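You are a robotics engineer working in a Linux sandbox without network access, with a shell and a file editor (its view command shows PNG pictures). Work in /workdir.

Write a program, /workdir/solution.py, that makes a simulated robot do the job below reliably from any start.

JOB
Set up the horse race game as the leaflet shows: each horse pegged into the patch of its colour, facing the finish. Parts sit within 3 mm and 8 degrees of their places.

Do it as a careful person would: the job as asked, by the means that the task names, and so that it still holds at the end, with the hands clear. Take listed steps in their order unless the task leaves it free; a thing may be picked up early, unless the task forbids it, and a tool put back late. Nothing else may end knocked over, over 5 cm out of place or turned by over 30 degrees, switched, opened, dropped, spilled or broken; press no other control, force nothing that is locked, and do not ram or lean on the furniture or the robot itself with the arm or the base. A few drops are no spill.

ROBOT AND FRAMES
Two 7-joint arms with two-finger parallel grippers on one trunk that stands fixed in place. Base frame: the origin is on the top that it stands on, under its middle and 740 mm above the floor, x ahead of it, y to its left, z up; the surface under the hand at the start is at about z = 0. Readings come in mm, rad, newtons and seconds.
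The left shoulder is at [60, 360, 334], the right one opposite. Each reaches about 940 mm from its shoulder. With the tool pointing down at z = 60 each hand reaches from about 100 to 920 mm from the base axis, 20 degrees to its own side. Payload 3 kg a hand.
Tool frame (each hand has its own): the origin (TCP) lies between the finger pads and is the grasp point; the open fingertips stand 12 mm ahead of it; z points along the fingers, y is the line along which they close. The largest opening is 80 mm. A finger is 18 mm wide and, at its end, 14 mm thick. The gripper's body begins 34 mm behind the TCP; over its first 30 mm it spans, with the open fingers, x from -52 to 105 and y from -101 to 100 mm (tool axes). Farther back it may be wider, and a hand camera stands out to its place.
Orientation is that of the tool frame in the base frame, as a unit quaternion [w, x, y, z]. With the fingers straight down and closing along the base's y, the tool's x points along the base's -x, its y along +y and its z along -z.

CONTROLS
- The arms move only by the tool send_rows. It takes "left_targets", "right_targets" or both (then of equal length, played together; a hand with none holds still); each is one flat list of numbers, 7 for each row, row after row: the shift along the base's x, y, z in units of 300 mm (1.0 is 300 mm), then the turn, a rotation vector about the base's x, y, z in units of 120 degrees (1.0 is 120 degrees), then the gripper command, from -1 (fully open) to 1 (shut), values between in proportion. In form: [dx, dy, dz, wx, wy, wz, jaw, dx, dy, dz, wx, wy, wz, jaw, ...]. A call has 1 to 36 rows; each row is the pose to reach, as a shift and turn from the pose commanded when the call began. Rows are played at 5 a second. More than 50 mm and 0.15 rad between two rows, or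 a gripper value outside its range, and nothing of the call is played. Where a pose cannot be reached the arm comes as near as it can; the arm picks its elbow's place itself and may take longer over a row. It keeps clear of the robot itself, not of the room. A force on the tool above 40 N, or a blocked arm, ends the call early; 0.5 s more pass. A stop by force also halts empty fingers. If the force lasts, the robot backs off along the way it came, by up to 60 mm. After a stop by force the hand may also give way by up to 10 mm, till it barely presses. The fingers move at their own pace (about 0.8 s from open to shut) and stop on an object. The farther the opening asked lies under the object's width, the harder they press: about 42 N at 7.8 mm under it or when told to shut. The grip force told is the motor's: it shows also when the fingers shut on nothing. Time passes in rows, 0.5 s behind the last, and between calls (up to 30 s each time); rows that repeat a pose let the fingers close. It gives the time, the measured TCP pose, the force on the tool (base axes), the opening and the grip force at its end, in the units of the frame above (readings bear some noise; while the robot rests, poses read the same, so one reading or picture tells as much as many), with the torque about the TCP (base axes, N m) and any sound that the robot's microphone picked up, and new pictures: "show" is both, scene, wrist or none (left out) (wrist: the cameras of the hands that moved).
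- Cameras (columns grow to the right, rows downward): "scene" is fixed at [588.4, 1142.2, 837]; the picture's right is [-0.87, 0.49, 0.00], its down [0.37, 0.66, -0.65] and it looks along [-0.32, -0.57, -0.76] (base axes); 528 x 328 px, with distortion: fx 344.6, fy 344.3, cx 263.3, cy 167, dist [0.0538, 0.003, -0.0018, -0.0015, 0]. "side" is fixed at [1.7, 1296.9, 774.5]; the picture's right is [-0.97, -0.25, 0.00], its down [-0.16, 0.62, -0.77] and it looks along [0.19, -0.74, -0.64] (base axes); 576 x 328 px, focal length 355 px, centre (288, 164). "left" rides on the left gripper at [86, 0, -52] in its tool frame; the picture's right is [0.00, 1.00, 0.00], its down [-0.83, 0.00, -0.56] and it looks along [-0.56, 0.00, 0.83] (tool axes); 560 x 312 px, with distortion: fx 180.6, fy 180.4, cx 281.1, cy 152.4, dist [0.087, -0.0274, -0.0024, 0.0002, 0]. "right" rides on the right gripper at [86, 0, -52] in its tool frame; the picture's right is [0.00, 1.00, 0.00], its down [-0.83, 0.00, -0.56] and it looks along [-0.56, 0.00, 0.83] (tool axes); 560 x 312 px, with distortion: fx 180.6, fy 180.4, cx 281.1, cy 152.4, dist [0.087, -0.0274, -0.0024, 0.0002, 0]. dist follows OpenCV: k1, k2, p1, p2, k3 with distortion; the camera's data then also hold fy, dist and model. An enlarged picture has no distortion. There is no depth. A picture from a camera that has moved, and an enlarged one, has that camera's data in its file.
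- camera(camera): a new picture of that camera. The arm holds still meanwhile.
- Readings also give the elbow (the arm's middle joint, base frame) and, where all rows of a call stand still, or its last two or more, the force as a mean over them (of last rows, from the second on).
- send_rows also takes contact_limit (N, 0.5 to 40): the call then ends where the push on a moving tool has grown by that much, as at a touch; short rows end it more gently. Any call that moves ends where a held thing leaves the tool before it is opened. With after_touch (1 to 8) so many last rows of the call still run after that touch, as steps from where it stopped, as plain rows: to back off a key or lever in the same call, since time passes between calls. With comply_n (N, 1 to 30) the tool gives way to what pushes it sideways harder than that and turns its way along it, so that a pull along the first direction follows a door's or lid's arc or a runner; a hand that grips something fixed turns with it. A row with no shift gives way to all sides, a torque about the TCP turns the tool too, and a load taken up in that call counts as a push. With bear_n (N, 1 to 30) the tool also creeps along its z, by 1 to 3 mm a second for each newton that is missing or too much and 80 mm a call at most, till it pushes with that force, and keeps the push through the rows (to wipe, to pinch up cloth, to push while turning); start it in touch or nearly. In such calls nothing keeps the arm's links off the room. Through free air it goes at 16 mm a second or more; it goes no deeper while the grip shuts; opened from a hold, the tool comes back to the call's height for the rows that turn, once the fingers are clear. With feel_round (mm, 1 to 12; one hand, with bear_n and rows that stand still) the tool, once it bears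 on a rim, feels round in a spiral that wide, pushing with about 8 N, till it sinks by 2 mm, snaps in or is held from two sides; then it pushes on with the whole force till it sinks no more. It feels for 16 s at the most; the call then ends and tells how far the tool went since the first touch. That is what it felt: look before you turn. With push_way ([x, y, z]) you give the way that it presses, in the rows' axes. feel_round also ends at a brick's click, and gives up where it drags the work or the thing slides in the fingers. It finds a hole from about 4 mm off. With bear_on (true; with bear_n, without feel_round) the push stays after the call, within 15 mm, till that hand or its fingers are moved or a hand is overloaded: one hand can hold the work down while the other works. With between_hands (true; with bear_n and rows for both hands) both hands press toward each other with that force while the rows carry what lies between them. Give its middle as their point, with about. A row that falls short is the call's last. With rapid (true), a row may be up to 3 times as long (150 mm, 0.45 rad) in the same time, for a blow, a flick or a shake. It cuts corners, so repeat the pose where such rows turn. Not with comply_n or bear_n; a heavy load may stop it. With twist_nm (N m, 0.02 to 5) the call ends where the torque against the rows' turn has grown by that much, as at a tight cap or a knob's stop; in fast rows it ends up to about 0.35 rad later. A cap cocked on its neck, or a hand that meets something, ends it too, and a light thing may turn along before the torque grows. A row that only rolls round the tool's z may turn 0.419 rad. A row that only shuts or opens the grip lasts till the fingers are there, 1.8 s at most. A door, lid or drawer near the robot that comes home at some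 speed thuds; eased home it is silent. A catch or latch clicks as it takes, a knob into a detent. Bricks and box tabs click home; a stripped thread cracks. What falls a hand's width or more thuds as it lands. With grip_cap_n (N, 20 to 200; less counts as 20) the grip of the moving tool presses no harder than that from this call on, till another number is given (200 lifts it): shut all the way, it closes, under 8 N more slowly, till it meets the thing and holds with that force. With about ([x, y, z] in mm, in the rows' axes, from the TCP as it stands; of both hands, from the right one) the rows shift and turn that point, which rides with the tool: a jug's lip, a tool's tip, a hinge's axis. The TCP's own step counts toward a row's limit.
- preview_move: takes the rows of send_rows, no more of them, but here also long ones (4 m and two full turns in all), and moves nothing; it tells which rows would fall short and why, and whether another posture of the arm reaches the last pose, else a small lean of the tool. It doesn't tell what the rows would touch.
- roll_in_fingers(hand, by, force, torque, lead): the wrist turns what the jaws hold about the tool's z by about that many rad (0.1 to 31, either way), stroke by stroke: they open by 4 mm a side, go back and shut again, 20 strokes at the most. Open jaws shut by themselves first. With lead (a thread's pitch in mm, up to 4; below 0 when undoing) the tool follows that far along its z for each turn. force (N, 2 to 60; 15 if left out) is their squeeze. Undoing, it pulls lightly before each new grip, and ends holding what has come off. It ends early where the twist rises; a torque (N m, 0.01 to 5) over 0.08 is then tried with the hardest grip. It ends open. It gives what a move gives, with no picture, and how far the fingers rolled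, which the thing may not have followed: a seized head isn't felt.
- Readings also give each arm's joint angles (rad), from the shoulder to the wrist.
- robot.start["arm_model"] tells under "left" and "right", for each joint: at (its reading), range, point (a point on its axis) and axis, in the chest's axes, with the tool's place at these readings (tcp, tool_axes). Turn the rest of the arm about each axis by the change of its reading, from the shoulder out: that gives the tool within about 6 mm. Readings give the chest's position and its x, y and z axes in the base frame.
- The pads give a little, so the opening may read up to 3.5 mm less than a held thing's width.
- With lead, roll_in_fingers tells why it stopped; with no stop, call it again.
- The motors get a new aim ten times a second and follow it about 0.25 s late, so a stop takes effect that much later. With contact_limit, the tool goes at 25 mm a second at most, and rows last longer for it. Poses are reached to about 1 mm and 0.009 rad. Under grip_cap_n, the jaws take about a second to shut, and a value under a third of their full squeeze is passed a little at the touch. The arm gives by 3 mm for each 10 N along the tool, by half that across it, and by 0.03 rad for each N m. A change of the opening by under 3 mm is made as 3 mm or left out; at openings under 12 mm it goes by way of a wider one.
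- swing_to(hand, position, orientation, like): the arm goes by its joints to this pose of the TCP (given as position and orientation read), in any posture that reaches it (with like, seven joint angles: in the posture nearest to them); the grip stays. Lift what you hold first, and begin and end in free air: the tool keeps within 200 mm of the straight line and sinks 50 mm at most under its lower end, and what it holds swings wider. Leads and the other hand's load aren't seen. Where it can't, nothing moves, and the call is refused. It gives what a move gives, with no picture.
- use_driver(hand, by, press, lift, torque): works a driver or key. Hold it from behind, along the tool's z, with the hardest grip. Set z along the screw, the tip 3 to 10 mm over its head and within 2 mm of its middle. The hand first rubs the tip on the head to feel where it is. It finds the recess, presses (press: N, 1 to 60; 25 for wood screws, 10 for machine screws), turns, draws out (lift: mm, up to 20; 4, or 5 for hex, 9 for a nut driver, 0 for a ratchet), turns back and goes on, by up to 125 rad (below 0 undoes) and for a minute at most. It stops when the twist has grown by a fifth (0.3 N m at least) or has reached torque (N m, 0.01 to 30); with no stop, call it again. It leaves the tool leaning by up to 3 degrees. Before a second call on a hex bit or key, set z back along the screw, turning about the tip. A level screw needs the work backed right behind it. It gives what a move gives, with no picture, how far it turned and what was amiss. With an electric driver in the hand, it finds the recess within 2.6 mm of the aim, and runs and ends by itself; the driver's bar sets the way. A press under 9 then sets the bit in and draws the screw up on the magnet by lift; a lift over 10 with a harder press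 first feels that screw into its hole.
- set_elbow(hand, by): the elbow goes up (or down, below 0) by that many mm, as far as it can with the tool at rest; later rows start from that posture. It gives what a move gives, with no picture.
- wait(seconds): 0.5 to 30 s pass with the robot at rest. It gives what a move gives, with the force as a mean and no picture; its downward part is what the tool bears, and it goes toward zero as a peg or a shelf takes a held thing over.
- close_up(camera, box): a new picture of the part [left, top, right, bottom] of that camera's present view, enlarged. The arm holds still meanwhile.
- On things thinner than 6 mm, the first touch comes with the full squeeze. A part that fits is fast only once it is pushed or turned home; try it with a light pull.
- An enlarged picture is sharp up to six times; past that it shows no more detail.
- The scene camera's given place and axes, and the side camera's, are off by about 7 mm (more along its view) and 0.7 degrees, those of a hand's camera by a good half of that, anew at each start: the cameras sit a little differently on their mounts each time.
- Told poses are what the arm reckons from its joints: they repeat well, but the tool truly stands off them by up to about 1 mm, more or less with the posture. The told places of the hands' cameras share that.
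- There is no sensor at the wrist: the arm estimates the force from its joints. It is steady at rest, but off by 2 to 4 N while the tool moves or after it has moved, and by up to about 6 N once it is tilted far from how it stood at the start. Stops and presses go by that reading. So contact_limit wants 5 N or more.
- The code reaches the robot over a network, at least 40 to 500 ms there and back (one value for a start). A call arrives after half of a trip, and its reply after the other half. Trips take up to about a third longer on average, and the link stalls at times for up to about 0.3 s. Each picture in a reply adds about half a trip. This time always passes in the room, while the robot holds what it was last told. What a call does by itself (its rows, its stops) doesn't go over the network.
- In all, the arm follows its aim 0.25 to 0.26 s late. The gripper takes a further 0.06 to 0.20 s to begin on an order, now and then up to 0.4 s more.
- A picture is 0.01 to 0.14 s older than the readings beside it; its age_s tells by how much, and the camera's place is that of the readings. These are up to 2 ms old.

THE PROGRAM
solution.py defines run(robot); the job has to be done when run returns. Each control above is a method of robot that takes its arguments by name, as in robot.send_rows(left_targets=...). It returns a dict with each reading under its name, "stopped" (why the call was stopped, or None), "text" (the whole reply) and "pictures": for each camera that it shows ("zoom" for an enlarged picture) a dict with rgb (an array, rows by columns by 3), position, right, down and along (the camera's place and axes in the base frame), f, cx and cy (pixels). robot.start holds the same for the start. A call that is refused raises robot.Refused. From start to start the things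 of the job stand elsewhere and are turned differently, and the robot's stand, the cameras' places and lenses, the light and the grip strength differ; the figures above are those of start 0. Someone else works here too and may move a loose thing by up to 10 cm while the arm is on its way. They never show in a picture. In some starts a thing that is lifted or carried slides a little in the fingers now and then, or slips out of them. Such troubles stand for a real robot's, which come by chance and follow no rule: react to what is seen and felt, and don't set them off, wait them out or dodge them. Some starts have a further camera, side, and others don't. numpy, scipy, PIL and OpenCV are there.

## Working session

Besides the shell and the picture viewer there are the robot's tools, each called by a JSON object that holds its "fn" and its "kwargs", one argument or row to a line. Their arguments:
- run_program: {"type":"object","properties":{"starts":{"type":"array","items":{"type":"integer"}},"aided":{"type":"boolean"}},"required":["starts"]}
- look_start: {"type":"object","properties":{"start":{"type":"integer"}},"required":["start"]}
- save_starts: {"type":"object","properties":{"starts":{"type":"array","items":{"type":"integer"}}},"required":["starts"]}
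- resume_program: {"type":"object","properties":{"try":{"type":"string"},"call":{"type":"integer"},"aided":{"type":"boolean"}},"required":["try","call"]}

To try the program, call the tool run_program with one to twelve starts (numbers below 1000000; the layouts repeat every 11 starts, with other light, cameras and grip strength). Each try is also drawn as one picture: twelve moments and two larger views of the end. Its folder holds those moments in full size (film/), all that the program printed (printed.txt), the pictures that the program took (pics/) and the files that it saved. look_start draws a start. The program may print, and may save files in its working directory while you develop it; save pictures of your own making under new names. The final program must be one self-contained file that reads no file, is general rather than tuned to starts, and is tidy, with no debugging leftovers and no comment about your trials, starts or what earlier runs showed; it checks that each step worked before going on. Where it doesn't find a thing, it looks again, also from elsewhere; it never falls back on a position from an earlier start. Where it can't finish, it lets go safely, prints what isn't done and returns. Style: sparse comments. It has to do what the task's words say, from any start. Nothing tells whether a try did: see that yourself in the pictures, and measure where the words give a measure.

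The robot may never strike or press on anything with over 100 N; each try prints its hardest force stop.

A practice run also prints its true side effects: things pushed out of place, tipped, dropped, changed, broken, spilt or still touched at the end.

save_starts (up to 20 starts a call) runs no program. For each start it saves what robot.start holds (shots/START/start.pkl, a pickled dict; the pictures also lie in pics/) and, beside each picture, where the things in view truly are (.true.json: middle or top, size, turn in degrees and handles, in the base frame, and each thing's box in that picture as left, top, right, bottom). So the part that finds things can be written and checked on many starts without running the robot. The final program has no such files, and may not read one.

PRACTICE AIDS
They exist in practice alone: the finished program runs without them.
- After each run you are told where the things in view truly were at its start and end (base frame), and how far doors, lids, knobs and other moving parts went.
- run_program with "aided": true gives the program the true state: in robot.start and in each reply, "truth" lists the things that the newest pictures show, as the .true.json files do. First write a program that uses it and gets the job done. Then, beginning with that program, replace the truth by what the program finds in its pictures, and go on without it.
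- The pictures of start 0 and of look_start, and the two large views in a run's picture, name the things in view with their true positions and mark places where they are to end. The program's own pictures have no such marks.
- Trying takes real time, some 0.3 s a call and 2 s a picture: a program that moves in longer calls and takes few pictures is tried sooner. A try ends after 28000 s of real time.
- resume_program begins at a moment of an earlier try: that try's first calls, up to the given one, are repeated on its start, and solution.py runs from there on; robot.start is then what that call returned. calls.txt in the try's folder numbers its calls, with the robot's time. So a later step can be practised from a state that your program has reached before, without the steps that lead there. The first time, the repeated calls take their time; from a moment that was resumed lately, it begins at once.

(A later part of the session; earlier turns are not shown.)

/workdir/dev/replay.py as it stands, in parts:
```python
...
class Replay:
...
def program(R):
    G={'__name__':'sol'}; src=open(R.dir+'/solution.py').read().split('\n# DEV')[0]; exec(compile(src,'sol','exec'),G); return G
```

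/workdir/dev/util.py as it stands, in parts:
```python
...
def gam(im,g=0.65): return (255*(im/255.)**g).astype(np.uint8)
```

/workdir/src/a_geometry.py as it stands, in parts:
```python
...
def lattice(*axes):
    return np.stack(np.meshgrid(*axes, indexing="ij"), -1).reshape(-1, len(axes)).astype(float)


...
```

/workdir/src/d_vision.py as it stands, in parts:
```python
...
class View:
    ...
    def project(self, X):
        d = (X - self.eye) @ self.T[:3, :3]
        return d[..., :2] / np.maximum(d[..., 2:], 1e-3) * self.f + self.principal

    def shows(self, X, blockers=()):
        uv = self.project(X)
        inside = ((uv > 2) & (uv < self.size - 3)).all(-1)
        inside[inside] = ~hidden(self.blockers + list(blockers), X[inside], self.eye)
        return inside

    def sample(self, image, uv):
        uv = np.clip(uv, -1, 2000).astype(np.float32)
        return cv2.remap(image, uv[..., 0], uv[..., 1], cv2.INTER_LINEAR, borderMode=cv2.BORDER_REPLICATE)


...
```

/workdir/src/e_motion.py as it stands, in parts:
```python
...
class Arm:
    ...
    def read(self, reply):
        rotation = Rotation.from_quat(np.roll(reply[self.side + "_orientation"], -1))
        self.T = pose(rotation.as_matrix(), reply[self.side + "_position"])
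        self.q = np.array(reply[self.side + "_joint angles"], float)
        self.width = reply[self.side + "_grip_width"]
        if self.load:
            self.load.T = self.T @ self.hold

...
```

```bash
cd /workdir; cat src/j_job.py; cat dev/replay.py dev/r6.py dev/r8.py dev/ed.py
```

```text
# ---------------------------------------------------------------- handling the parts

TOUCH, BOARD_DRIFT = 8, 8
HELD_FAST, HELD_LOOSELY = (1, .6, 1, .8, .5, .8), (5, .6, 5, .8, 8, .8)


def inspect(arm, part):
    """Fits a resting part to a new picture: the picture, and its pose there or None."""
    view = arm.look(part.shape.corners(part.T, 18))
    T, support = refine(part.shape, part.T, [view], on_level(part.shape, part.T, .6), blockers=arm.cell.obstructions(part))
    return view, T if support > BORNE_OUT and part.shape.offset(T, part.T) < 8 else None


def gauge(arm, view):
    """Measures how the held part lies between the fingers; it counts as slid only where that fits clearly better."""
    part, blockers = arm.load, arm.cell.obstructions(arm.load)

    def fit(slack, x=0, z=0, pitch=0):
        start = view.tool @ shift(x, 0, z) @ turn("y", pitch) @ arm.grasp
        T, support = refine(part.shape, start, [view], slack, view.tool, blockers=blockers)
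        return support, inv(view.tool) @ T

    support, hold = fit(HELD_FAST)
    slips = [(0, 0, 0), (4, 0, 0), (-4, 0, 0), (0, 4, 0), (0, -4, 0), (0, 0, 7), (0, 0, -7)]
    if support < BORNE_OUT + .1:
        slips += list(lattice((0, -9, 9), (0, -9, 9), (0, -14, 14, -28, 28)))
    better, slid = max((fit(HELD_LOOSELY, *slip) for slip in slips), key=lambda pair: pair[0])
    if better > max(support + .06, BORNE_OUT):
        arm.take(part, slid)
    elif support > BORNE_OUT:
        arm.hold = hold
    part.T = arm.T @ arm.hold


def close_on(arm, hold):
    """Shuts the fingers; True if what they have is as wide as meant."""
    opening = arm.opening
    arm.grip(0)
    if -4.5 < arm.width - hold.width < 3:
        return True
    arm.grip(opening)
    return False


def pick(cell, part, station):
    arm = station.arm
    arm.other.park()
    arm.grip(station.opening)
    arm.approach(station.q, up=RISE)
    view, seen = inspect(arm, part)
    if seen is None:
        return hunt(cell, part, [view])
    target = seen @ inv(part.T) @ station.T @ inv(view.tool) @ arm.T
    arm.slide(shift(z=RISE - 8) @ target, target, contact_limit=TOUCH)
    if arm.T[2, 3] - target[2, 3] > 3.5 or not close_on(arm, station.hold):
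        arm.rise(RISE)
        arm.barred.append(station.q)
        part.known = False
        raise Halt(f"the {part.name} was missed")
    arm.take(part, station.hold.T)
    arm.rise(RISE)
    gauge(arm, arm.look(part.shape.corners(part.T, 12)))


def hand_over(cell, part, meeting):
    giver, taker = meeting.giver, meeting.taker
    taker.park()
    taker.grip(meeting.hold.width + 14)
    giver.approach(meeting.giving)
    taker.approach(meeting.taking, back=BACK_OFF)
    planned = giver.hold
    gauge(giver, giver.look(part.shape.corners(part.T, 12)))
    if part.shape.offset(planned, giver.hold) > 5:
        return
    view = taker.look(part.shape.corners(part.T, 15))
    seen, support = refine(part.shape, part.T, [view], (2, 2, 2, .6, .6, .6), giver.T)
    target = (seen if support > BORNE_OUT else part.T) @ inv(planned) @ meeting.T @ inv(view.tool) @ taker.T
    taker.slide(target @ shift(z=8 - BACK_OFF), target, contact_limit=TOUCH)
    if np.linalg.norm((taker.T - target)[:3, 3]) > 3.5 or not close_on(taker, meeting.hold):
        taker.slide(taker.T @ shift(z=-BACK_OFF), contact_limit=2 * TOUCH)
        taker.barred.append(meeting.taking)
        raise Halt(f"the {part.name} was not handed over")
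    giver.load = None
    taker.take(part, inv(meeting.T) @ planned)
    giver.grip(giver.width + 11)
    giver.slide(giver.T @ shift(z=-BACK_OFF), contact_limit=2 * TOUCH)
    giver.park()
    gauge(taker, taker.look(part.shape.corners(part.T, 12)))


def aim(arm, seat):
    """The tool pose that brings the held part to a pose on the board, by one picture of both."""
    cell, part = arm.cell, arm.load
    view = arm.look(np.vstack([part.shape.corners(part.T, 6), part.shape.corners(cell.board.T @ seat, 30)]))
    gauge(arm, view)
    blockers = cell.part_solids()
    board, support = refine(BOARD, cell.board.T, [view], (5, 5, 1, .15, .15, 2), blockers=blockers, most=900)
    if support < BORNE_OUT or np.linalg.norm(((board - cell.board.T) @ seat)[:3, 3]) > BOARD_DRIFT:
        arm.rise(RISE)
        find_board(cell)
        raise Halt("the board was not where it had been")
    cell.move_floor(cell.board, shift(*board[:2, 3], cell.board.T[2, 3]) @ turn("z", heading(board[:3, 0])))
    return board @ seat @ inv(arm.hold) @ inv(view.tool) @ arm.T


def height_over(arm, target):
    """How far the higher end of the held part is from being down."""
    ends = apply(arm.hold, arm.load.shape.corners())
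    return (apply(arm.T, ends) - apply(target, ends))[:, 2].max()


def insert(arm, target):
    """Lowers the held part onto its place, feeling for the holes if it stands on their rims; True once it is down."""
    arm.slide(shift(z=PEG + 3) @ target, shift(z=-4) @ target, step=4, contact_limit=6)
    if 3 < height_over(arm, target) < PEG + 4:
        arm.feel_down()
    return height_over(arm, target) < 4


def push_home(arm, closing):
    """Turns a fence that stands ajar about its one peg, between loosened fingers, till the other peg drops in.

    False, with the fence still held, if that first peg is not in its hole.
    """
    fence, hold = arm.load, arm.hold
    gauge(arm, arm.look(FENCE.corners(fence.T, 12)))
    if FENCE.offset(hold, arm.hold) > 3.5:
        return False
    arm.load = None
    arm.grip(19)
    home = closing @ arm.T
    arm.slide(shift(*6 * unit((home - arm.T)[:3, 3])) @ home, step=2, contact_limit=6)
    arm.slide(home, step=3)
    return True


def release(arm, opening):
    arm.load = None
    arm.grip(opening)
    arm.rise(RISE)


def place(cell, part, slot, station):
    arm = station.arm
    seat = inv(cell.board.T) @ station.T @ station.hold.T
    arm.other.park()
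    arm.approach(station.q, up=RISE)
    target = aim(arm, seat)
    for _ in range(3):
        if part.shape.offset(station.hold.T, arm.hold) > 5:
            return arm.rise(max(0, target[2, 3] + RISE - arm.T[2, 3]))
        arm.slide(shift(z=max(0, PEG + 5 - height_over(arm, target))) @ arm.T, shift(z=PEG + 9) @ target, contact_limit=2 * TOUCH)
        target = aim(arm, seat)
        if insert(arm, target) and (station.closing is EYE or push_home(arm, station.closing)):
            release(arm, station.opening + 6 * (station.closing is not EYE))
            part.T = cell.board.T @ slot
            part.known = check_seat(cell, part, part.T, [arm.look(part.shape.corners(part.T, 18))])
            return
    arm.rise(RISE)
    arm.barred.append(station.q)
    raise Halt(f"the {part.name} did not go in")


def set_aside(cell, arm):
    """Lays the held part down on a free spot of the table."""
    part, things, opening = arm.load, cell.solids(arm.load), min(80, arm.width + 14)
    rests, spots, rng = resting_poses(part.shape, [0]), table_spots(cell), np.random.default_rng(len(arm.barred))
    poses = np.array([shift(x, y) @ turn("z", rng.uniform(0, 360)) @ rng.choice(rests) @ rng.choice(part.shape.symmetries)
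                      for x, y, _ in rng.choice(spots, 3000)])
    tools = poses @ inv(arm.hold)
    free = (tools[:, 2, 2] < -.4) & (clearance(things[1:] + KEEP_OFF, apply(poses, part.shape.hull)).min(1) > 15)
    tools = tools[free & (clearance(things, apply(tools, hand_points(opening, fine=False))).min(1) > 1)][:200]
    q, cost = arm.free_postures(tools, shift(z=RISE) @ tools, things, arm.other.berth(arm.other.rest))
    if not np.isfinite(cost).any():
        raise Halt(f"there is no room to lay down the {part.name}")
    arm.other.park()
    arm.approach(q[cost.argmin()], up=RISE)
    put_down(arm)


def put_down(arm):
    """Lowers the held part till it bears on something, and lets go."""
    part = arm.load
    arm.slide(shift(z=-apply(part.T, part.shape.hull)[:, 2].min() - 5) @ arm.T, contact_limit=6)
    part.known = False
    release(arm, min(80, arm.width + 14))


# ---------------------------------------------------------------- the job

def choose(cell, name, goal):
    """The part of this name that is easiest to bring to the goal, and the way; strays on the board come first."""
    parts = [part for part in cell.parts if part.name == name and not cell.is_seated(part)]
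    parts = [part for part in parts if cell.holder(part)] or parts
    if not any(part.known for part in parts):
        hunt(cell, parts[0])
    best = np.inf, [], None
    for part in sorted((part for part in parts if part.known), key=lambda part: np.linalg.norm(part.centre - goal[:3, 3])):
        if best[0] > HANDOVER_COST + 2:
            cost, steps = plan(cell, part, goal)
            best = min(best, (cost - 30 * cell.stands_on(part, cell.board), steps, part), key=lambda way: way[0])
    if not best[1]:
        raise Halt(f"there is no way to bring the {name} to its place")
    return best[2], best[1]


def advance(cell, name, slot):
    """Takes the next step towards having a part in this slot."""
    for part in cell.parts:
        if part.T is not None and not part.known:
            return hunt(cell, part)
    part, steps = choose(cell, name, cell.board.T @ slot)
    if not cell.holder(part):
        pick(cell, part, steps[0])
    elif len(steps) > 2:
        hand_over(cell, part, steps[1])
    else:
        place(cell, part, slot, steps[1])


def attempt(step, *arguments):
    try:
        step(*arguments)
    except Halt as trouble:
        print("Setback:", trouble)
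        return False
    return True


def fill(cell, name, slot):
    """Works at a slot till it is filled or too much has gone wrong, and ends with empty hands."""
    for arm in cell.arms:
        arm.barred.clear()
    setbacks = 0
    for _ in range(24):
        if not cell.is_filled(name, slot) and setbacks < 5:
            setbacks += not attempt(advance, cell, name, slot)
    for arm in cell.arms:
        for _ in range(3):
            if arm.load:
                attempt(set_aside, cell, arm)
        if arm.load:
            attempt(put_down, arm)


def review(cell):
    """Checks the board and each part on it from above."""
    seated = [part for part in cell.parts if cell.is_seated(part)]
    views = tour(cell, np.array([part.centre for part in seated])) if seated else []
    for view in views:
        board, support = refine(BOARD, cell.board.T, [view], on_level(BOARD, cell.board.T), most=900, blockers=cell.part_solids())
        if support > BORNE_OUT and BOARD.offset(board, cell.board.T) < BOARD_DRIFT:
            view.remount(inv(view.told) @ cell.board.T @ inv(board) @ view.T)
        else:
            find_board(cell)
    for part in seated:
        part.known = check_seat(cell, part, part.T, views)


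def run(robot):
    cell = Cell(robot)
    try:
        get_ready(cell)
        for _ in range(3):
            for name, slot in cell.unfilled():
                if name != "beam" or all(step[0] != "post" for step in cell.unfilled()):
                    fill(cell, name, slot)
            attempt(review, cell)
            if not cell.unfilled():
                break
    except (Halt, robot.Refused) as trouble:
        print("Stopped:", trouble)
    for arm in cell.arms:
        attempt(arm.park)
    undone = ", ".join(name for name, _ in cell.unfilled())
    print(f"Not set up: {undone}" if undone else "The game is set up.")
# usage: exec; G=replay(run, hooks) runs the run's own program against its record
import sys,glob,pickle,os,time,numpy as np,cv2
np.set_printoptions(precision=2,suppress=True,linewidth=200)
sys.path.insert(0,'/workdir/dev')
class Done(BaseException): pass
class Replay:
    class Refused(Exception): pass
    def __init__(s,run,stop=10**9):
        s.dir=glob.glob(f'/workdir/runs/{run}*')[0]; s.f=open(s.dir+'/rec.pkl','rb'); s.start=pickle.load(s.f); s.n=0; s.stop=stop; s.truth=[]
    def __getattr__(s,name):
        def f(**k):
            s.n+=1
            if s.n>s.stop: raise Done
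            try: nm,kk,r=pickle.load(s.f)
            except EOFError: raise Done
            assert nm==name,(s.n,nm,name)
            if isinstance(r,str): raise s.Refused(r)
            s.truth=r.get('truth') or s.truth
            return dict(r,pictures={c:dict(p,rgb=cv2.imdecode(np.frombuffer(p['rgb'],np.uint8),1)) for c,p in r['pictures'].items()})
        return f
def program(R):
    G={'__name__':'sol'}; src=open(R.dir+'/solution.py').read().split('\n# DEV')[0]; exec(compile(src,'sol','exec'),G); return G
exec(open('/workdir/dev/rec.py').read())
np.set_printoptions(precision=1,suppress=True,linewidth=250)
def recs(run,stop):
    f=open(glob.glob(f'/workdir/runs/{run}*/rec.pkl')[0],'rb'); o=[]
    try:
        while len(o)<=stop: o.append(pickle.load(f))
    except EOFError: pass
    return o
if len(sys.argv)>3:
  a,b=int(sys.argv[2]),int(sys.argv[3]); R=recs(sys.argv[1],b)
  for n in range(a,b+1):
    name,k,r=R[n]; sd=k.get('hand') or ('left' if 'left_targets' in k else 'right')
    if name=='close_up': continue
    if name=='swing_to': s=f"swing {sd[0]} {np.array(k['position']).round()} {np.array(k['like'])} "+('REF' if isinstance(r,str) else f"-> {np.array(r[sd+'_joint angles'])} {r['stopped'] or ''}")
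    elif name=='preview_move': s=f"prev {len(k[sd+'_targets'])//7} "+r['text'].replace('\n',' ').replace('left hand would fall short: ','').replace('right hand would fall short: ','')[:int(sys.argv[4]) if len(sys.argv)>4 else 260]
    else: s=f"rows {sd[0]} {len(k[sd+'_targets'])//7} -> {np.array(r[sd+'_position']).round()} {np.array(r[sd+'_joint angles'])} {r['stopped'] or ''}"
    print(n,s.replace('. ',' ').replace('  ',' '))
exec(open('/workdir/dev/replay.py').read())
R=Replay(sys.argv[1],int(sys.argv[2])); G=program(R); globals().update({k:v for k,v in G.items() if k not in('__name__',)})
cal=G['calibrate']; saved=[]
def c2(views,board,give):
    saved.append((views,board,give))
    for v in views:
        T,s=refine(BOARD, board, [v], [30] * 6, spreads=(6, 4, 2.5, 1.5, .8, .4, .4), most=900); print(v.eye,v.size,round(v.f),round(s,2),T[:3,3],heading(T[:3,0]).round(1))
    return cal(views,board,give)
G['calibrate']=c2
try: G['run'](R)
except Done: pass
from util import gam
ims=[]
for v in saved[0][0]:
    im=gam(np.clip(v.rgb,0,255).astype(np.uint8),.75).copy(); L=visible_lines(BOARD,saved[0][1],v,(),3000)
    for u in v.project(apply(saved[0][1],L[0])): cv2.circle(im,(int(u[0]),int(u[1])),1,(0,255,0),-1)
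    ims.append(im)
cv2.imwrite('/workdir/dev/g.png',np.hstack(ims)[...,::-1])
def sub(f,a,b,n=1):
    s=open('/workdir/src/'+f+'.py').read(); assert s.count(a)>=1,(f,a); assert n!=1 or s.count(a)==1,(f,a,s.count(a)); open('/workdir/src/'+f+'.py','w').write(s.replace(a,b))
def between(f,a,b,new):
    s=open('/workdir/src/'+f+'.py').read(); i=s.index(a); j=s.index(b,i) if b else len(s); open('/workdir/src/'+f+'.py','w').write(s[:i]+new+s[j:])
```

```bash
cd /workdir; grep -nE '===|HALT|NO WAY|REFUSED|HUNT|end|SET|SOUND|REVIEW' runs/023_start3/log.txt | cut -c1-170 | head -70
```

```text
24:  78  103.5   52 ===  yellow horse [-132.   18.    0.]
39:  98  165.5   55 ===  blue horse [-68.  54.   0.]
56: 108  182.8   56 HALT in place the blue horse slipped out
57: 108  182.8   56 HUNT blue horse
70: 193  276.9   74 HALT in hunt the blue horse was not found
71: 193  276.9   74 HUNT blue horse
80: 267  363.3   88 HALT in hunt the blue horse was not found
81: 267  363.3   88 HUNT blue horse
90: 348  455.0  102 HALT in hunt the blue horse was not found
91: 348  455.0  102 HUNT blue horse
100: 422  544.7  118 HALT in hunt the blue horse was not found
101: 422  544.7  118 ===  red horse [-132.   90.    0.]
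116: 445  593.0  122 ===  black horse [-68. -90.   0.]
122: 455  614.7  125 HALT in pick the black horse slipped out
123: 455  614.7  125 HUNT black horse
137: 475  654.9  137   REFUSED swing_to left [472.5  10.7 184. ] it found no way there; nothing moved
157: 527  784.3  164 ===  orange horse [-132.  -54.    0.]
173: 550  829.3  167 ===  purple horse [-68. -18.   0.]
188: 568  855.9  170 ===  fence [-104.  122.    0.]
207: 594  899.2  173 ===  fence [ 24. 122.   0.]
223: 612  933.1  176 ===  fence [-104. -122.    0.]
226: 617  944.1  178   REFUSED swing_to right [  95.3 -150.8   94.9] it found no way there; nothing moved
239: 637  979.9  181 ===  fence [  24. -122.    0.]
255: 662 1030.6  184 ===  cup [158.  18.   0.]
270: 683 1067.6  188 ===  post [116. 122.   0.]
285: 703 1107.0  196 ===  post [ 116. -122.    0.]
300: 720 1136.1  204 ===  beam [116.   0.  76.]
320: 745 1186.9  209 HUNT beam
330: 757 1208.3  212 HUNT beam
335: 762 1213.6  218  plan beam [ 274.1 -118.    29. ] NO WAY
336: 762 1213.6  221  plan beam [ 274.1 -118.    29. ] NO WAY
337: 762 1213.6  223  plan beam [ 274.1 -118.    29. ] NO WAY
338: 762 1213.6  225  plan beam [ 274.1 -118.    29. ] NO WAY
339: 762 1213.6  227  plan beam [ 274.1 -118.    29. ] NO WAY
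340: 762 1213.6  227 REVIEW
355: 767 1231.4  230 ===  blue horse [-68.  54.   0.]
356: 767 1231.4  230 HUNT post
369: 850 1325.0  249 HALT in hunt the post was not found
390: 882 1388.7  257 ===  post [ 116. -122.    0.]
391: 882 1388.7  257 HUNT post
400: 959 1457.2  274 HALT in hunt the post was not found
401: 959 1457.2  274 HUNT post
410:1033 1545.2  287 HALT in hunt the post was not found
411:1033 1545.2  287 HUNT post
420:1114 1637.4  303 HALT in hunt the post was not found
421:1114 1637.4  303 HUNT post
430:1188 1722.9  316 HALT in hunt the post was not found
431:1188 1722.9  316 HUNT post
440:1269 1816.2  332 HALT in hunt the post was not found
441:1269 1816.2  332 REVIEW
456:1274 1825.5  335 ===  post [ 116. -122.    0.]
457:1274 1825.5  335 HUNT post
```

```bash
cd /workdir; grep -n -A22 'REVIEW' runs/023_start0/log.txt | cut -c1-190 | head -90
```

```text
263: 437  760.8  159 REVIEW
264- 442  763.4  159 tour [array([395.8, 187.6, 356.5])]
265- 442  763.4  160     fit review board 0.74 [-0.7 -0.7 -0.  -0.   0.  -0. ] yaw -91.4 tilt 0.0 | true [ 1.7  0.6 -0. ] yaw -92.0 tilt 0
266- 442  763.4  160     seat yellow horse True True 0.67 0.38 0.52 0.52 | true [0.9 0.5 0.3] yaw -91.0 tilt 0
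267- 442  763.4  160     seat blue horse True True 0.66 0.38 0.54 0.51 | true [1.4 0.3 0.3] yaw -92.0 tilt 0
268- 442  763.4  160     seat red horse True True 0.71 0.56 0.66 0.66 | true [ 0.9 -0.8  0.3] yaw -92.0 tilt 0
269- 442  763.4  160     seat black horse True True 0.69 0.30 0.33 0.32 | true [ 0.4 -0.1  0.3] yaw -92.0 tilt 0
270- 442  763.4  160     seat orange horse True True 0.61 0.27 0.42 0.41 | true [ 0.9 -0.3  0.3] yaw -91.0 tilt 0
271- 442  763.4  161     seat purple horse True True 0.62 0.27 0.42 0.32 | true [0.4 0.6 0.3] yaw -92.0 tilt 0
272- 442  763.4  161     seat fence True True 0.66 0.46 0.54 0.54 | true [ 1.6 -1.2 -0. ] yaw -92.0 tilt 0
273- 442  763.4  161     seat fence True True 0.66 0.36 0.36 0.38 | true [ 1.5  0.  -0. ] yaw 89.0 tilt 0
274- 442  763.4  161     seat fence True True 0.69 0.36 0.35 0.38 | true [ 0.6  1.  -0. ] yaw 88.0 tilt 0
275- 442  763.4  161     seat fence True True 0.69 0.49 0.58 0.63 | true [ 0.6 -1.2 -0. ] yaw 88.0 tilt 0
276- 442  763.4  161     seat cup True True 0.61 0.52 | true [-0.2 -0.7 -0. ] yaw 149.0 tilt 0
277- 442  763.4  161     seat post True True 0.67 0.61 | true [ 0.8  1.  -0. ] yaw -3.0 tilt 0
278- 442  763.4  162     seat post True True 0.72 0.61 | true [ 0.8 -0.2 -0. ] yaw -92.0 tilt 0
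279- 442  763.4  162     seat beam True False 0.68 0.39 0.43 0.53 | true [ 0.8  0.9 -1. ] yaw -92.0 tilt 0
280- 442  763.4  162 ===  beam [116.   0.  76.]
281- 442  763.4  162  plan beam [316.6 355.9 108.1] 0.8 [l c0.1 tilt15 roll-1 at[-55.   0.  14.] w16+14] [l c0.1 tilt15 roll0 at[-55.   0.  14.] w16+7]
282- 442  763.4  162   pick
283- 449  781.0  163     fit inspect beam 0.75 [ 0.3 -0.5 -0.3 -0.   0.1 -0.1] yaw -1.4 tilt 0.7 | true [ 0.1 -0.4  2.2] yaw -92.0 tilt 0
284- 451  786.1  163    closed True 15.9 16
285- 453  788.2  163     gauge 0.83 0.83 0.83 0.83 0.83 0.83 0.83 0.83 n8 0.83  [-0.5  0.2 -1.1] [-0.   0.4 -0.1] tilt 0.7 | true [1.1 0.  0.4] yaw -91.0 tilt 0
--
295: 462  799.3  164 REVIEW
296- 467  801.7  164 tour [array([561.9, 359.6, 354.5])]
297- 467  801.7  164     fit review board 0.68 [ 0.3 -0.7 -0.  -0.  -0.  -0. ] yaw -91.3 tilt 0.0 | true [-0.2 -0.7 -0. ] yaw -92.0 tilt 0
298- 467  801.7  164     seat yellow horse True True 0.64 0.29 0.24 0.27 | true [ 0.3 -0.9  0.3] yaw -91.0 tilt 0
299- 467  801.7  165     seat blue horse True True 0.68 0.24 0.23 0.22 | true [ 0.7 -1.1  0.3] yaw -92.0 tilt 0
300- 467  801.7  165     seat red horse True True 0.75 0.24 0.34 0.21 | true [ 0.3 -2.4  0.3] yaw -92.0 tilt 0
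301- 467  801.7  165     seat black horse True True 0.61 0.25 0.26 0.29 | true [-0.4 -1.2  0.3] yaw -92.0 tilt 0
302- 467  801.7  165     seat orange horse True True 0.58 0.22 0.22 0.29 | true [ 0.3 -1.4  0.3] yaw -91.0 tilt 0
303- 467  801.7  165     seat purple horse True True 0.67 0.20 0.21 0.23 | true [-0.4 -0.7  0.3] yaw -92.0 tilt 0
304- 467  801.7  166     seat fence True True 0.68 0.33 0.38 0.52 | true [ 0.9 -2.8 -0. ] yaw -92.0 tilt 0
305- 467  801.7  166     seat fence True True 0.53 0.25 0.23 0.25 | true [ 0.8 -1.  -0. ] yaw 89.0 tilt 0
306- 467  801.7  166     seat fence True True 0.59 0.28 0.24 0.26 | true [-0.4  0.  -0. ] yaw 88.0 tilt 0
307- 467  801.7  166     seat fence True True 0.68 0.55 0.52 0.58 | true [-0.4 -2.8 -0. ] yaw 88.0 tilt 0
308- 467  801.7  166     seat cup True True 0.52 0.31 | true [-1.6 -2.  -0. ] yaw 149.0 tilt 0
309- 467  801.7  166     seat post False True 0.00 0.00 | true [-0.5  0.  -0. ] yaw -3.0 tilt 0
310- 467  801.7  166     seat post True True 0.63 0.54 | true [-0.4 -1.8 -0. ] yaw -92.0 tilt 0
311- 467  801.7  166     seat beam True True 0.74 0.57 0.61 0.66 | true [-0.5 -0.4 -1. ] yaw -92.0 tilt 0
312- 467  801.7  166 ===  post [ 116. -122.    0.]
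313- 467  801.7  166 HUNT post
314- 472  807.2  167 tour [array([431.4, 259.4, 354.4])]
315- 472  807.2  167     seat post True True 0.57 0.50 | true [-0.5  0.  -0. ] yaw -3.0 tilt 0
316- 472  807.2  167 stock; missing [] True
317: 472  807.2  167 REVIEW
318- 477  810.9  167 tour [array([561.7, 359.7, 354.5])]
319- 477  810.9  168     fit review board 0.70 [ 0.1 -0.7  0.   0.  -0.  -0. ] yaw -91.3 tilt 0.0 | true [ 0.  -0.7 -0. ] yaw -92.0 tilt 0
320- 477  810.9  168     seat yellow horse True True 0.64 0.27 0.23 0.25 | true [ 0.3 -0.9  0.3] yaw -91.0 tilt 0
321- 477  810.9  168     seat blue horse True True 0.70 0.22 0.24 0.22 | true [ 0.7 -1.1  0.3] yaw -92.0 tilt 0
322- 477  810.9  168     seat red horse True True 0.76 0.25 0.27 0.21 | true [ 0.3 -2.4  0.3] yaw -92.0 tilt 0
323- 477  810.9  168     seat black horse True True 0.61 0.24 0.26 0.29 | true [-0.4 -1.2  0.3] yaw -92.0 tilt 0
324- 477  810.9  168     seat orange horse True True 0.58 0.23 0.23 0.27 | true [ 0.3 -1.4  0.3] yaw -91.0 tilt 0
325- 477  810.9  169     seat purple horse True True 0.66 0.21 0.21 0.24 | true [-0.4 -0.7  0.3] yaw -92.0 tilt 0
326- 477  810.9  169     seat fence True True 0.69 0.32 0.40 0.53 | true [ 0.9 -2.8 -0. ] yaw -92.0 tilt 0
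327- 477  810.9  169     seat fence True True 0.50 0.28 0.22 0.25 | true [ 0.8 -1.  -0. ] yaw 89.0 tilt 0
328- 477  810.9  169     seat fence True True 0.55 0.27 0.26 0.25 | true [-0.4  0.  -0. ] yaw 88.0 tilt 0
329- 477  810.9  169     seat fence True True 0.66 0.55 0.52 0.57 | true [-0.4 -2.8 -0. ] yaw 88.0 tilt 0
330- 477  810.9  169     seat cup True True 0.53 0.31 | true [-1.6 -2.  -0. ] yaw 149.0 tilt 0
331- 477  810.9  169     seat post False True 0.00 0.00 | true [-0.5  0.  -0. ] yaw -3.0 tilt 0
332- 477  810.9  170     seat post True True 0.63 0.52 | true [-0.4 -1.8 -0. ] yaw -92.0 tilt 0
333- 477  810.9  170     seat beam True True 0.73 0.53 0.61 0.65 | true [-0.5 -0.4 -1. ] yaw -92.0 tilt 0
334- 478  818.8  170 end
```

```bash
cd /workdir; sed -n '1,157p' runs/023_start3/log.txt | cut -c1-200 | grep -v 'seat .* False' | head -130
```

```text
   1    0.0    4    search board [(0.66, 340, 12, 11), (0.61, 327, 234, 11), (0.57, 340, 12, 11), (0.47, 330, 230, 11), (0.4, 351, -150, 11)]
   2    0.0    9    search board [(0.87, 332, 47, 11), (0.87, 332, 47, 11), (0.57, 320, 42, 11), (0.49, 331, 48, 11), (0.39, 324, 81, 11)]
   2    0.0    9 glimpse 0.87 (array([331.9,  46.7]), -86)
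  11   22.0    9 tour [array([529.4, 214.2, 354.6])]
  11   22.0   13    search board [(1.07, 334, 34, 10), (1.07, 334, 34, 10), (1.07, 334, 34, 10), (0.61, 333, 59, 10), (0.52, 334, 35, 11)]
  11   22.0   13 board 1 [334.1  34.2  20.7] -86.1
  22   43.0   14 align left True [ 0.5  1.6 -1.6  0.2 -0.3 -0.2] [333.9  36.6  20.8] -86.1
  35   71.1   15 align right True [-2.  -5.4  8.1  0.1 -0.1  0.3] [332.6  36.6  20.9] -86.1
  78  103.5   18 tour [array([243.1,  55.2, 367.6]), array([423.8, -64. , 345.2]), array([331.7, 208.1, 344.9]), array([ 372.9, -190.7,  367.2]), array([ 396.7, -128.4,  366.6]), array([331.4, -36.7, 
  78  103.5   18    search leaflet [(0.72, 542, 15, 44), (0.72, 542, 15, 44), (0.49, 536, 17, 44), (0.42, 554, 28, 44)]
  78  103.5   20    search block [(1.21, 325, 329, 10), (1.21, 325, 329, 10), (1.21, 325, 329, 10), (0.74, 308, 347, 10), (0.58, 331, -265, 10)]
  78  103.5   21    search block [(0.94, 323, -247, 10), (0.94, 323, -247, 10), (0.94, 323, -247, 10), (0.76, 309, 351, 10), (0.71, 364, 296, 10)]
  78  103.5   26    search beam [(0.96, 355, -355, 13), (0.79, 356, -360, 8), (0.74, 391, -352, 13), (0.7, 305, -358, 13), (0.55, 304, -364, 8)]
  78  103.5   29    search post [(0.97, 414, -200, 58), (0.83, 414, -248, 58), (0.81, 414, -200, 68), (0.59, 414, -248, 68), (0.53, 205, 488, 8)]
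  78  103.5   30    search cup [(0.73, 514, -275, 25), (0.58, 520, -278, 25), (0.56, 277, 512, 12), (0.54, 344, 167, 34), (0.52, 338, 166, 34)]
  78  103.5   40    search fence [(0.98, 314, -247, 30), (0.91, 224, -247, 30), (0.86, 111, -206, 20), (0.72, 93, -127, 20), (0.71, 318, -242, 40)]
  78  103.5   41    search purple horse [(1.11, 59, 175, 25), (0.77, 60, 175, 25), (0.52, 64, 178, 25), (0.44, 64, 178, 25)]
  78  103.5   43    search orange horse [(1.09, 499, 295, 25), (0.82, 499, 296, 25), (0.68, 495, 295, 25), (0.6, 495, 296, 25)]
  78  103.5   48    search black horse [(1.06, 438, 502, 25), (1.06, 438, 502, 25), (0.71, 438, 501, 25), (0.61, 439, 498, 25), (0.45, 63, 178, 25)]
  78  103.5   49    search red horse [(1.07, 215, 465, 25), (1.07, 215, 465, 25), (0.89, 215, 466, 25), (0.6, 219, 468, 25)]
  78  103.5   51    search blue horse [(1.08, 456, 277, 25), (0.79, 456, 276, 25), (0.73, 456, 276, 25), (0.57, 459, 277, 25), (0.47, 477, 287, 6)]
  78  103.5   52    search yellow horse [(1.0, 279, 501, 25), (0.81, 279, 501, 25), (0.69, 280, 500, 25), (0.64, 277, 502, 25)]
  78  103.5   52 stock; missing [] True
  78  103.5   52 ===  yellow horse [-132.   18.    0.]
  78  103.5   53  plan yellow horse [279.4 500.8  24.7] 2.2 [l c1.1 tilt45 roll0 at[-0.  0. 22.] w10+14] [l c1.1 tilt45 roll0 at[-0.  0. 22.] w10+7]
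  78  103.5   53   pick
  84  144.0   53     fit inspect horse 0.65 [-0.1  0.7 -0.1  0.   0.  -0.5] yaw 73.6 tilt 0.0 | true [-0.3  0.4  0.4] yaw 74.0 tilt 0
  86  149.1   53    closed True 10.0 10
  88  150.4   53     gauge 0.83 0.85 0.84 0.84 0.84 0.86 0.78 0.85 n8 0.86  [-0.2 -0.  -0. ] [ 0.1 -0.1  0.1] tilt 0.2 | true [-0.1  0.9  1.3] yaw 74.0 tilt 0
  88  150.4   53  plan yellow horse [278.1 502.1  83.7] 1.1 [l c1.1 tilt45 roll0 at[-0. -0. 22.] w11+7]
  88  150.4   53   place
  92  156.7   54     gauge 0.83 0.83 0.83 0.83 0.70 0.82 0.79 0.83 n8 0.83  [ 0.3 -0.1 -0.1] [ 0.2 -0.1  0.1] tilt 0.3 | true [-0.2 -1.1  0.6] yaw -86.0 tilt 0
  92  156.7   54     fit aim board 0.82 [ 1.   0.9  0.5 -0.   0.2 -0. ] yaw -86.1 tilt 0.2 | true [-0.7 -1.5  0.6] yaw -86.0 tilt 0
  94  160.1   54     gauge 0.71 0.72 0.72 0.72 0.72 0.71 0.69 0.72 n8 0.72  [ 0.5 -0.1 -0.1] [ 0.2 -0.1  0.2] tilt 0.3 | true [ 0.3 -0.8  1.3] yaw -86.0 tilt 1
  94  160.1   54     fit aim board 0.84 [ 0.  -0.   0.4 -0.   0.1 -0.1] yaw -86.1 tilt 0.1 | true [-0.7 -1.5  0.7] yaw -86.0 tilt 0
  95  163.0   54    rows l 7 [341.5 169.9  43.2] F [-0.1 -1.7  0.4] w 10.0  the force on the tool changed by as much as was a
  95  163.0   54    INSERT True 1.0 [-0.3  0.3  0.8]
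  98  165.5   55     seat yellow horse True True 0.66 0.58 0.59 0.60 | true [-0.8 -1.3  1.4] yaw -86.0 tilt 0
  98  165.5   55 ===  blue horse [-68.  54.   0.]
  98  165.5   55  plan blue horse [456.5 276.6  24.7] 2.1 [l c1.3 tilt0 roll-0 at[10.  0. 28.] w10+14] [l c0.0 tilt0 roll0 at[10.  0. 28.] w10+7]
  98  165.5   55   pick
 103  172.2   55     fit inspect horse 0.68 [ 1.9  0.2  0.  -0.  -0.   0.4] yaw 89.9 tilt 0.0 | true [-1.4  0.2  0.3] yaw 90.0 tilt 0
 105  177.1   55    closed True 10.0 10
 107  178.4   55     gauge 0.77 0.77 0.77 0.76 0.77 0.75 0.78 0.77 n8 0.78  [0.2 0.2 0.5] [-0.2 -0.2 -0.1] tilt 0.3 | true [1.3 0.3 2. ] yaw 90.0 tilt 0
 107  178.4   55  plan blue horse [456.7 277.7  83. ] 0.0 [l c0.0 tilt0 roll-0 at[10. -0. 29.] w11+7]
 107  178.4   55   place
 108  182.8   56    SWING STOPPED t: 182.8
left_position: [397.5, 118.5, 108.9]
left_orientation: [-0.002, 0.54, 0.841, 0.002]
left_force: [0.7, -1.7, -0.5]
left_ft_torque: [0.13, -0.1, -0.34]
left_grip_width: 0.0
left_finger_force: 33.8
left_joint angles: [0.625, 0.084, -0.003, 2.677, -0.009, 0.386, -0.511]
left_elbow: [147.9, 297.
 108  182.8   56 HALT in place the blue horse slipped out
 108  182.8   56 HUNT blue horse
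 113  185.1   56 tour [array([461.6, 313.6, 379.7])]
 113  185.1   57    search blue horse [(0.53, 427, 82, 36), (0.53, 426, 79, 36), (0.51, 425, 89, 46), (0.49, 427, 88, 46)]
 113  185.1   57 stock; missing ['blue horse'] True
 147  219.3   59 tour [array([557.8, -65.4, 356.6]), array([333. , 644. , 357.1]), array([ 235.4, -186.7,  356.8]), array([427.6, -65.8, 356.5]), array([331. , 521.8, 357.1])]
 147  219.3   64    search blue horse [(0.38, 426, 75, 36), (0.36, 435, 88, 46), (0.31, 433, 87, 46), (0.28, 428, 87, 36), (0.27, 462, 126, 36)]
 147  219.3   64 stock; missing ['blue horse'] True
 193  276.9   66 tour [array([104.8,  58.2, 356.9]), array([ 331.4, -525.4,  345.1]), array([264.5, 235.4, 345.6]), array([ 140. , -127.7,  367. ]), array([428.4, 424.4, 357.5]), array([298.2, 179.4, 
 193  276.9   74    search blue horse [(0.35, 425, 91, 36), (0.32, 434, 88, 46), (0.3, 426, 92, 36), (0.28, 427, 88, 36), (0.27, 462, 126, 36)]
 193  276.9   74 stock; missing ['blue horse'] True
 193  276.9   74 HALT in hunt the blue horse was not found
 193  276.9   74 HUNT blue horse
 223  311.8   76 tour [array([557.3, -64.8, 357.8]), array([330.6, 644.5, 357.4]), array([ 234.3, -186.6,  356.9]), array([287. , -66. , 379.9])]
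 223  311.8   80    search blue horse [(0.49, 419, 87, 36), (0.4, 430, 94, 36), (0.38, 428, 89, 46), (0.36, 430, 91, 36)]
 223  311.8   80 stock; missing ['blue horse'] True
 267  363.3   82 tour [array([245. , 180.6, 379.7]), array([ 331.5, -526.1,  345.6]), array([285.8, 181.8, 367.2]), array([329.9, 339. , 379.5]), array([462. , 388.7, 379.3])]
 267  363.3   88    search blue horse [(0.43, 422, 83, 46), (0.43, 417, 90, 36), (0.41, 417, 89, 46), (0.4, 419, 87, 36)]
 267  363.3   88 stock; missing ['blue horse'] True
 267  363.3   88 HALT in hunt the blue horse was not found
 267  363.3   88 HUNT blue horse
 304  402.1   89 tour [array([558. , -66.2, 357.7]), array([332.6, 643.5, 357.6]), array([ 234.5, -186.6,  357.2]), array([427.7, -65.3, 357.1]), array([331.4, 388.8, 379.2])]
 304  402.1   94    search blue horse [(0.47, 419, 88, 36), (0.43, 420, 86, 36), (0.4, 430, 93, 36), (0.35, 430, 89, 36), (0.15, 450, 123, 36)]
 304  402.1   94 stock; missing ['blue horse'] True
 348  455.0   96 tour [array([244.9, 181.2, 379.2]), array([ 331.4, -526.3,  345.5]), array([286.1, 182.2, 367.9]), array([331.4, 339.5, 378.9]), array([ 140.2, -125.4,  379. ]), array([374.9, 179.7, 
 348  455.0  102    search blue horse [(0.42, 417, 89, 46), (0.42, 427, 75, 46), (0.41, 418, 89, 36), (0.38, 417, 89, 36), (0.25, 439, 64, 46)]
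 348  455.0  102 stock; missing ['blue horse'] True
 348  455.0  102 HALT in hunt the blue horse was not found
 348  455.0  102 HUNT blue horse
 378  491.4  104 tour [array([557.4, -65.6, 356.6]), array([332.4, 644. , 357.1]), array([ 234.4, -186.7,  356.9]), array([286.7, -64.7, 379.6])]
 378  491.4  108    search blue horse [(0.48, 419, 87, 36), (0.4, 427, 91, 36), (0.37, 429, 85, 46), (0.37, 430, 89, 36)]
 378  491.4  108 stock; missing ['blue horse'] True
 422  544.7  111 tour [array([245.6, 180.6, 380. ]), array([ 332.1, -526.5,  346. ]), array([285.5, 182.4, 367.2]), array([331.6, 339.3, 379.1]), array([461.4, 388.8, 378.7])]
 422  544.7  118    search blue horse [(0.44, 419, 87, 36), (0.43, 420, 85, 46), (0.42, 420, 86, 36), (0.42, 421, 84, 46)]
 422  544.7  118 stock; missing ['blue horse'] True
 422  544.7  118 HALT in hunt the blue horse was not found
 422  544.7  118 ===  red horse [-132.   90.    0.]
 422  544.7  118  plan red horse [214.5 465.2  24.6] 4.9 [l c2.6 tilt45 roll0 at[-10.  -0.  23.] w10+14] [l c1.8 tilt45 roll0 at[-10.  -0.  23.] w10+7]
 422  544.7  118   pick
 427  559.6  118     fit inspect horse 0.70 [-0.  -0.7  0.   0.  -0.  -0.3] yaw -81.0 tilt 0.1 | true [-0.5  0.5  0.4] yaw -81.0 tilt 0
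 429  564.6  118    closed True 10.0 10
 431  566.1  118     gauge 0.83 0.83 0.67 0.83 0.68 0.83 0.83 0.83 n8 0.83  [-0.2 -0.1 -0.1] [ 0.2 -0.   0.1] tilt 0.2 | true [0.4 1.4 1.7] yaw -81.0 tilt 0
 431  566.1  118  plan red horse [213.6 465.6  84.3] 1.8 [l c1.8 tilt45 roll0 at[-10.  -0.  23.] w11+7]
 431  566.1  118   place
 439  584.2  122     gauge 0.76 0.77 0.77 0.67 0.76 0.67 0.77 0.77 n8 0.77  [-0.3 -0.  -0.1] [ 0.1 -0.1  0. ] tilt 0.2 | true [-0.5  1.1  1.3] yaw -86.0 tilt 0
 439  584.2  122     fit aim board 0.78 [ 0.1 -1.7  0.4  0.   0.1  0.1] yaw -86.1 tilt 0.1 | true [-0.8  0.2  0.7] yaw -86.0 tilt 0
 441  587.6  122     gauge 0.77 0.77 0.78 0.77 0.77 0.69 0.70 0.78 n8 0.78  [-0.4 -0.1 -0.2] [ 0.2 -0.1  0.1] tilt 0.3 | true [-0.3  1.1  1.1] yaw -86.0 tilt 1
 441  587.6  122     fit aim board 0.79 [-0.2 -0.2  0.2  0.1  0.1 -0. ] yaw -86.1 tilt 0.1 | true [-0.6  0.4  0.9] yaw -86.0 tilt 0
 442  590.5  122    rows l 7 [412.9 183.2  44.3] F [ 1.2  1.5 -2.3] w 10.0  the force on the tool changed by as much as was a
 442  590.5  122    INSERT True 0.7 [0.2 0.1 0.5]
 445  593.0  122     seat red horse True True 0.69 0.57 0.53 0.58 | true [-0.4  0.7  1.4] yaw -86.0 tilt 0
 445  593.0  122 ===  black horse [-68. -90.   0.]
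 445  593.0  123  plan black horse [437.9 501.9  24.7] 1.8 [l c0.1 tilt15 roll0 at[ 0.  0. 22.] w10+14] [l c1.6 tilt15 roll0 at[ 0.  0. 22.] w10+7]
 445  593.0  123   pick
 452  608.2  125     fit inspect horse 0.66 [ 1.8  2.7 -0.3 -0.1 -0.  -0.7] yaw -157.9 tilt 0.1 | true [-1.7 -0.7  0.7] yaw -158.0 tilt 0
 454  613.3  125    closed True 10.0 10
 455  614.7  125    rows l 3 [438.3 504.3  91.3] F [-0.4 -0.4 -1.2] w 0.0  the held thing left the tool; the commanded pose 
 455  614.7  125 HALT in pick the black horse slipped out
 455  614.7  125 HUNT black horse
 460  617.4  125 tour [array([461.7, 690.6, 379.6])]
 460  617.4  128    search black horse [(0.9, 352, 451, 6), (0.72, 351, 451, 6), (0.62, 355, 453, 6), (0.61, 350, 451, 6), (0.38, 503, 357, 25)]
 460  617.4  128    search blue horse []
 460  617.4  128 stock; missing ['blue horse'] True
 460  617.4  132  plan black horse [351.8 451.    6.2] 18.6 [l c2.8 tilt3 roll0 at[ 0. -8. 22.] w62+14] <meet [473.  11. 184.] w50> <meet [390.  15. 193.] w10> [l c0.8 tilt30 roll0 at[-0.  0. 22.] w10
 460  617.4  132   pick
 465  633.7  132     fit inspect horse 0.76 [-0.4 -0.1 -0.9  0.   0.  -0.1] yaw 15.1 tilt 93.0 | true [-1.4  0.1  0.6] yaw 15.0 tilt 93
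 467  639.1  132    closed True 60.8 62
 469  640.4  133     gauge 0.79 0.79 0.79 0.79 0.79 0.79 0.79 0.79 n8 0.79  [0.2 0.1 0.5] [0.2 0.3 0.2] tilt 92.7 | true [-0.2  0.5  0.4] yaw 15.0 tilt 93
 469  640.4  136  plan black horse [350.2 450.5  65.6] 13.2 <meet [472.  11. 184.] w50> <meet [390.  15. 193.] w10> [l c0.8 tilt30 roll0 at[-0.  0. 22.] w10+7]
 469  640.4  136   hand_over
 475  654.9  137   REFUSED swing_to left [472.5  10.7 184. ] it found no way there; nothing moved
 483  664.9  138     gauge 0.81 0.81 0.81 0.81 0.81 0.81 0.62 0.81 n8 0.81  [0.2 0.1 0.4] [0.3 0.2 0.2] tilt 132.4 | true [-1.4  0.9  0.1] yaw 35.0 tilt 132
 484  664.9  138     fit hand_over horse 0.77 [-1.6  1.2  0.1  0.2  0.3 -0.1] yaw 34.7 tilt 132.1 | true [ 1.2 -0.2  0. ] yaw 35.0 tilt 132
 486  671.0  138    closed True 49.0 50
 492  682.0  138     gauge 0.79 0.79 0.79 0.79 0.79 0.79 0.79 0.79 n8 0.79  [-0.5  0.3 -0.1] [-0.1  0.2 -0. ] tilt 132.1 | true [ 0.1 -0.9 -0. ] yaw 35.0 tilt 132
```

```bash
cd /workdir; cat dev/rec.py dev/lib.py dev/util.py | head -80; ls runs/023_start3 runs/023_start3/pics | head -30
```

```text
import sys,glob,json,time,pickle,os
ORDER='a_geometry b_shapes b2_models c_kinematics d_vision d2_matching g_finding e_motion f_cell h_planning i_survey j_job'.split()
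LIBS=ORDER
exec(open('/workdir/dev/lib.py').read())
def records(run):
    f=open(glob.glob(f'/workdir/runs/{run}*/rec.pkl')[0],'rb'); o=[]
    try:
        while True: o.append(pickle.load(f))
    except (EOFError,pickle.UnpicklingError): pass
    return o
def decode(r):
    return dict(r,pictures={c:dict(p,rgb=cv2.imdecode(np.frombuffer(p['rgb'],np.uint8),1)) for c,p in r['pictures'].items()})
class Fake:
    Refused=Exception
    def __init__(s,start): s.start=start
import sys,glob,json,time,pickle,os
sys.path.insert(0,'/workdir/dev')
from util import load,gridimg,gam
for _f in LIBS if 'LIBS' in globals() else ('a_geometry','b_shapes','b2_models','c_kinematics','d_vision'):
    exec(compile(open(f'/workdir/src/{_f}.py').read(),_f,'exec'))
np.set_printoptions(precision=2,suppress=True,linewidth=200)
K=np.array([1,1,1,57.3,57.3,57.3])
def getview(path,mount=EYE,width=80):
    c=load(path); v=View(c,1,mount); v.raw=c['rgb']; v.blockers=[b.at(v.tool) for b in PALM[:3]+fingers(width)]; return v
def rectv(v,T,w,h,s):
    g=lattice((np.arange(int(h*s))+.5)/s-h/2,(np.arange(int(w*s))+.5)/s-w/2).reshape(int(h*s),int(w*s),2)
    X=apply(T,np.stack([g[...,1],0*g[...,0],-g[...,0]],-1)); uv=v.project(X).astype(np.float32)
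    return cv2.remap(v.raw,uv[...,0],uv[...,1],cv2.INTER_CUBIC)
def draw(v,items,z=2,blockers=(),im=None):
    im=cv2.resize(gam(v.raw,.75),None,fx=z,fy=z,interpolation=cv2.INTER_CUBIC) if im is None else im
    for shape,T in items:
        L=visible_lines(shape,T,v,blockers,3000)
        for u,s in zip(v.project(apply(T,L[0])),L[3]):
            cv2.circle(im,(int(((u[0]+.5)*z-.5)*16),int(((u[1]+.5)*z-.5)*16)),14 if z>1 else 8,(0,255,0) if s else (0,255,255),-1,cv2.LINE_AA,4)
    return im
def save(ims,cols,path='/workdir/dev/g.png'):
    H=max(i.shape[0] for i in ims); W=max(i.shape[1] for i in ims); o=[]
    for i in ims: c=np.zeros((H,W,3),np.uint8); c[:i.shape[0],:i.shape[1]]=i; o.append(c)
    while len(o)%cols: o.append(np.zeros_like(o[0]))
    cv2.imwrite(path,np.vstack([np.hstack(o[i:i+cols]) for i in range(0,len(o),cols)])[...,::-1])
import json,cv2,numpy as np,sys
sys.path.insert(0,'/workdir/dev')
from base import *
def load(path):
    path=path[:-4] if path.endswith('.png') else path
    c=json.load(open(path+'.json'))
    for k in('position','right','down','along','dist'):
        if k in c: c[k]=np.array(c[k],float)
    c['rgb']=cv2.imread(path+'.png')[...,::-1].copy(); return c
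def rect(c,o,ex,ey,w,h,s):
    u,v=np.meshgrid((np.arange(int(w*s))+.5)/s-w/2,(np.arange(int(h*s))+.5)/s-h/2)
    P=np.array(o,float)+u[...,None]*np.array(ex,float)+v[...,None]*np.array(ey,float)
    q=project(c,P.reshape(-1,3)).reshape(*u.shape,2).astype(np.float32)
    return cv2.remap(c['rgb'],q[...,0],q[...,1],cv2.INTER_CUBIC)
def gridimg(im,w,h,s,o=(0,0),step=20,label=''):
    im=np.ascontiguousarray(im); ov=im.copy()
    for x in range(int(np.ceil((o[0]-w/2)/step))*step,int(o[0]+w/2)+1,step):
        u=int((x-o[0]+w/2)*s); cv2.line(ov,(u,0),(u,im.shape[0]),(0,255,255),1)
    for y in range(int(np.ceil((o[1]-h/2)/step))*step,int(o[1]+h/2)+1,step):
        v=int((y-o[1]+h/2)*s); cv2.line(ov,(0,v),(im.shape[1],v),(0,255,255),1)
    im=cv2.addWeighted(im,.75,ov,.25,0)
    for x in range(int(np.ceil((o[0]-w/2)/step))*step,int(o[0]+w/2)+1,step):
        cv2.putText(im,str(x),(int((x-o[0]+w/2)*s)-10,10),0,.33,(255,255,0))
    for y in range(int(np.ceil((o[1]-h/2)/step))*step,int(o[1]+h/2)+1,step):
        cv2.putText(im,str(y),(0,int((y-o[1]+h/2)*s)+3),0,.33,(255,255,0))
    cv2.putText(im,label,(40,30),0,.6,(255,0,0),2)
    return im
def gam(im,g=0.65): return (255*(im/255.)**g).astype(np.uint8)
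runs/023_start3:
calls.txt
film
film.png
log.txt
pics
printed.txt
rec.pkl
solution.py

runs/023_start3/pics:
000_left.json
000_left.png
000_right.json
000_right.png
000_scene.json
000_scene.png
000_side.json
000_side.png
001_zoom.json
001_zoom.png
002_zoom.json
002_zoom.png
011_zoom.json
011_zoom.png
012_zoom.json
012_zoom.png
013_zoom.json
013_zoom.png
014_zoom.json
```

```bash
cd /workdir; cat > dev/s1.py <<'EOF'
exec(open('/workdir/dev/replay.py').read())
import pickle
R=Replay('023_start3',193); G=program(R); globals().update({k:v for k,v in G.items() if k not in('__name__',)})
from util import gam
ts=G['take_stock']; saved=[]
def t2(cell,views):
    saved.append((cell,list(views)))
    if len(saved)==1: return ts(cell,views)
G['take_stock']=t2
try: G['run'](R)
except Done: pass
print([t for t in R.truth if 'blue' in t['name']])
cell,views=saved[-1]
ims=[]
for v in views:
    c=np.array([400,85,25.])
    if v.shows(c[None])[0]:
        g=lattice(np.arange(-80,80,.4),np.arange(-80,80,.4),[0]).reshape(400,400,3)+c
        ims.append(gam(np.clip(v.sample(v.rgb,v.project(g)),0,255).astype(np.uint8),.75)); print(v.eye)
while len(ims)%4: ims.append(0*ims[0])
cv2.imwrite('/workdir/dev/g.png',np.vstack([np.hstack(ims[i:i+4]) for i in range(0,len(ims),4)])[...,::-1])
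EOF
time python3 dev/s1.py
```

```text
Setback: the blue horse slipped out
Setback: the blue horse was not found
[{'name': 'blue horse', 'centre': [420.0, 90.0, 51.0], 'size': [62.0, 13.0, 50.0], 'yaw': -72.0, 'tilt': 82, 'foot_top_z': [17.0, 85.0]}]
[104.78  58.16 356.87]
[ 140.04 -127.67  366.96]
[557.83 -65.36 356.57]
[ 235.38 -186.74  356.77]
[330.97 521.82 357.07]
[461.57 313.56 379.73]
real	1m3.272s
user	1m0.717s
sys	0m0.482s
```

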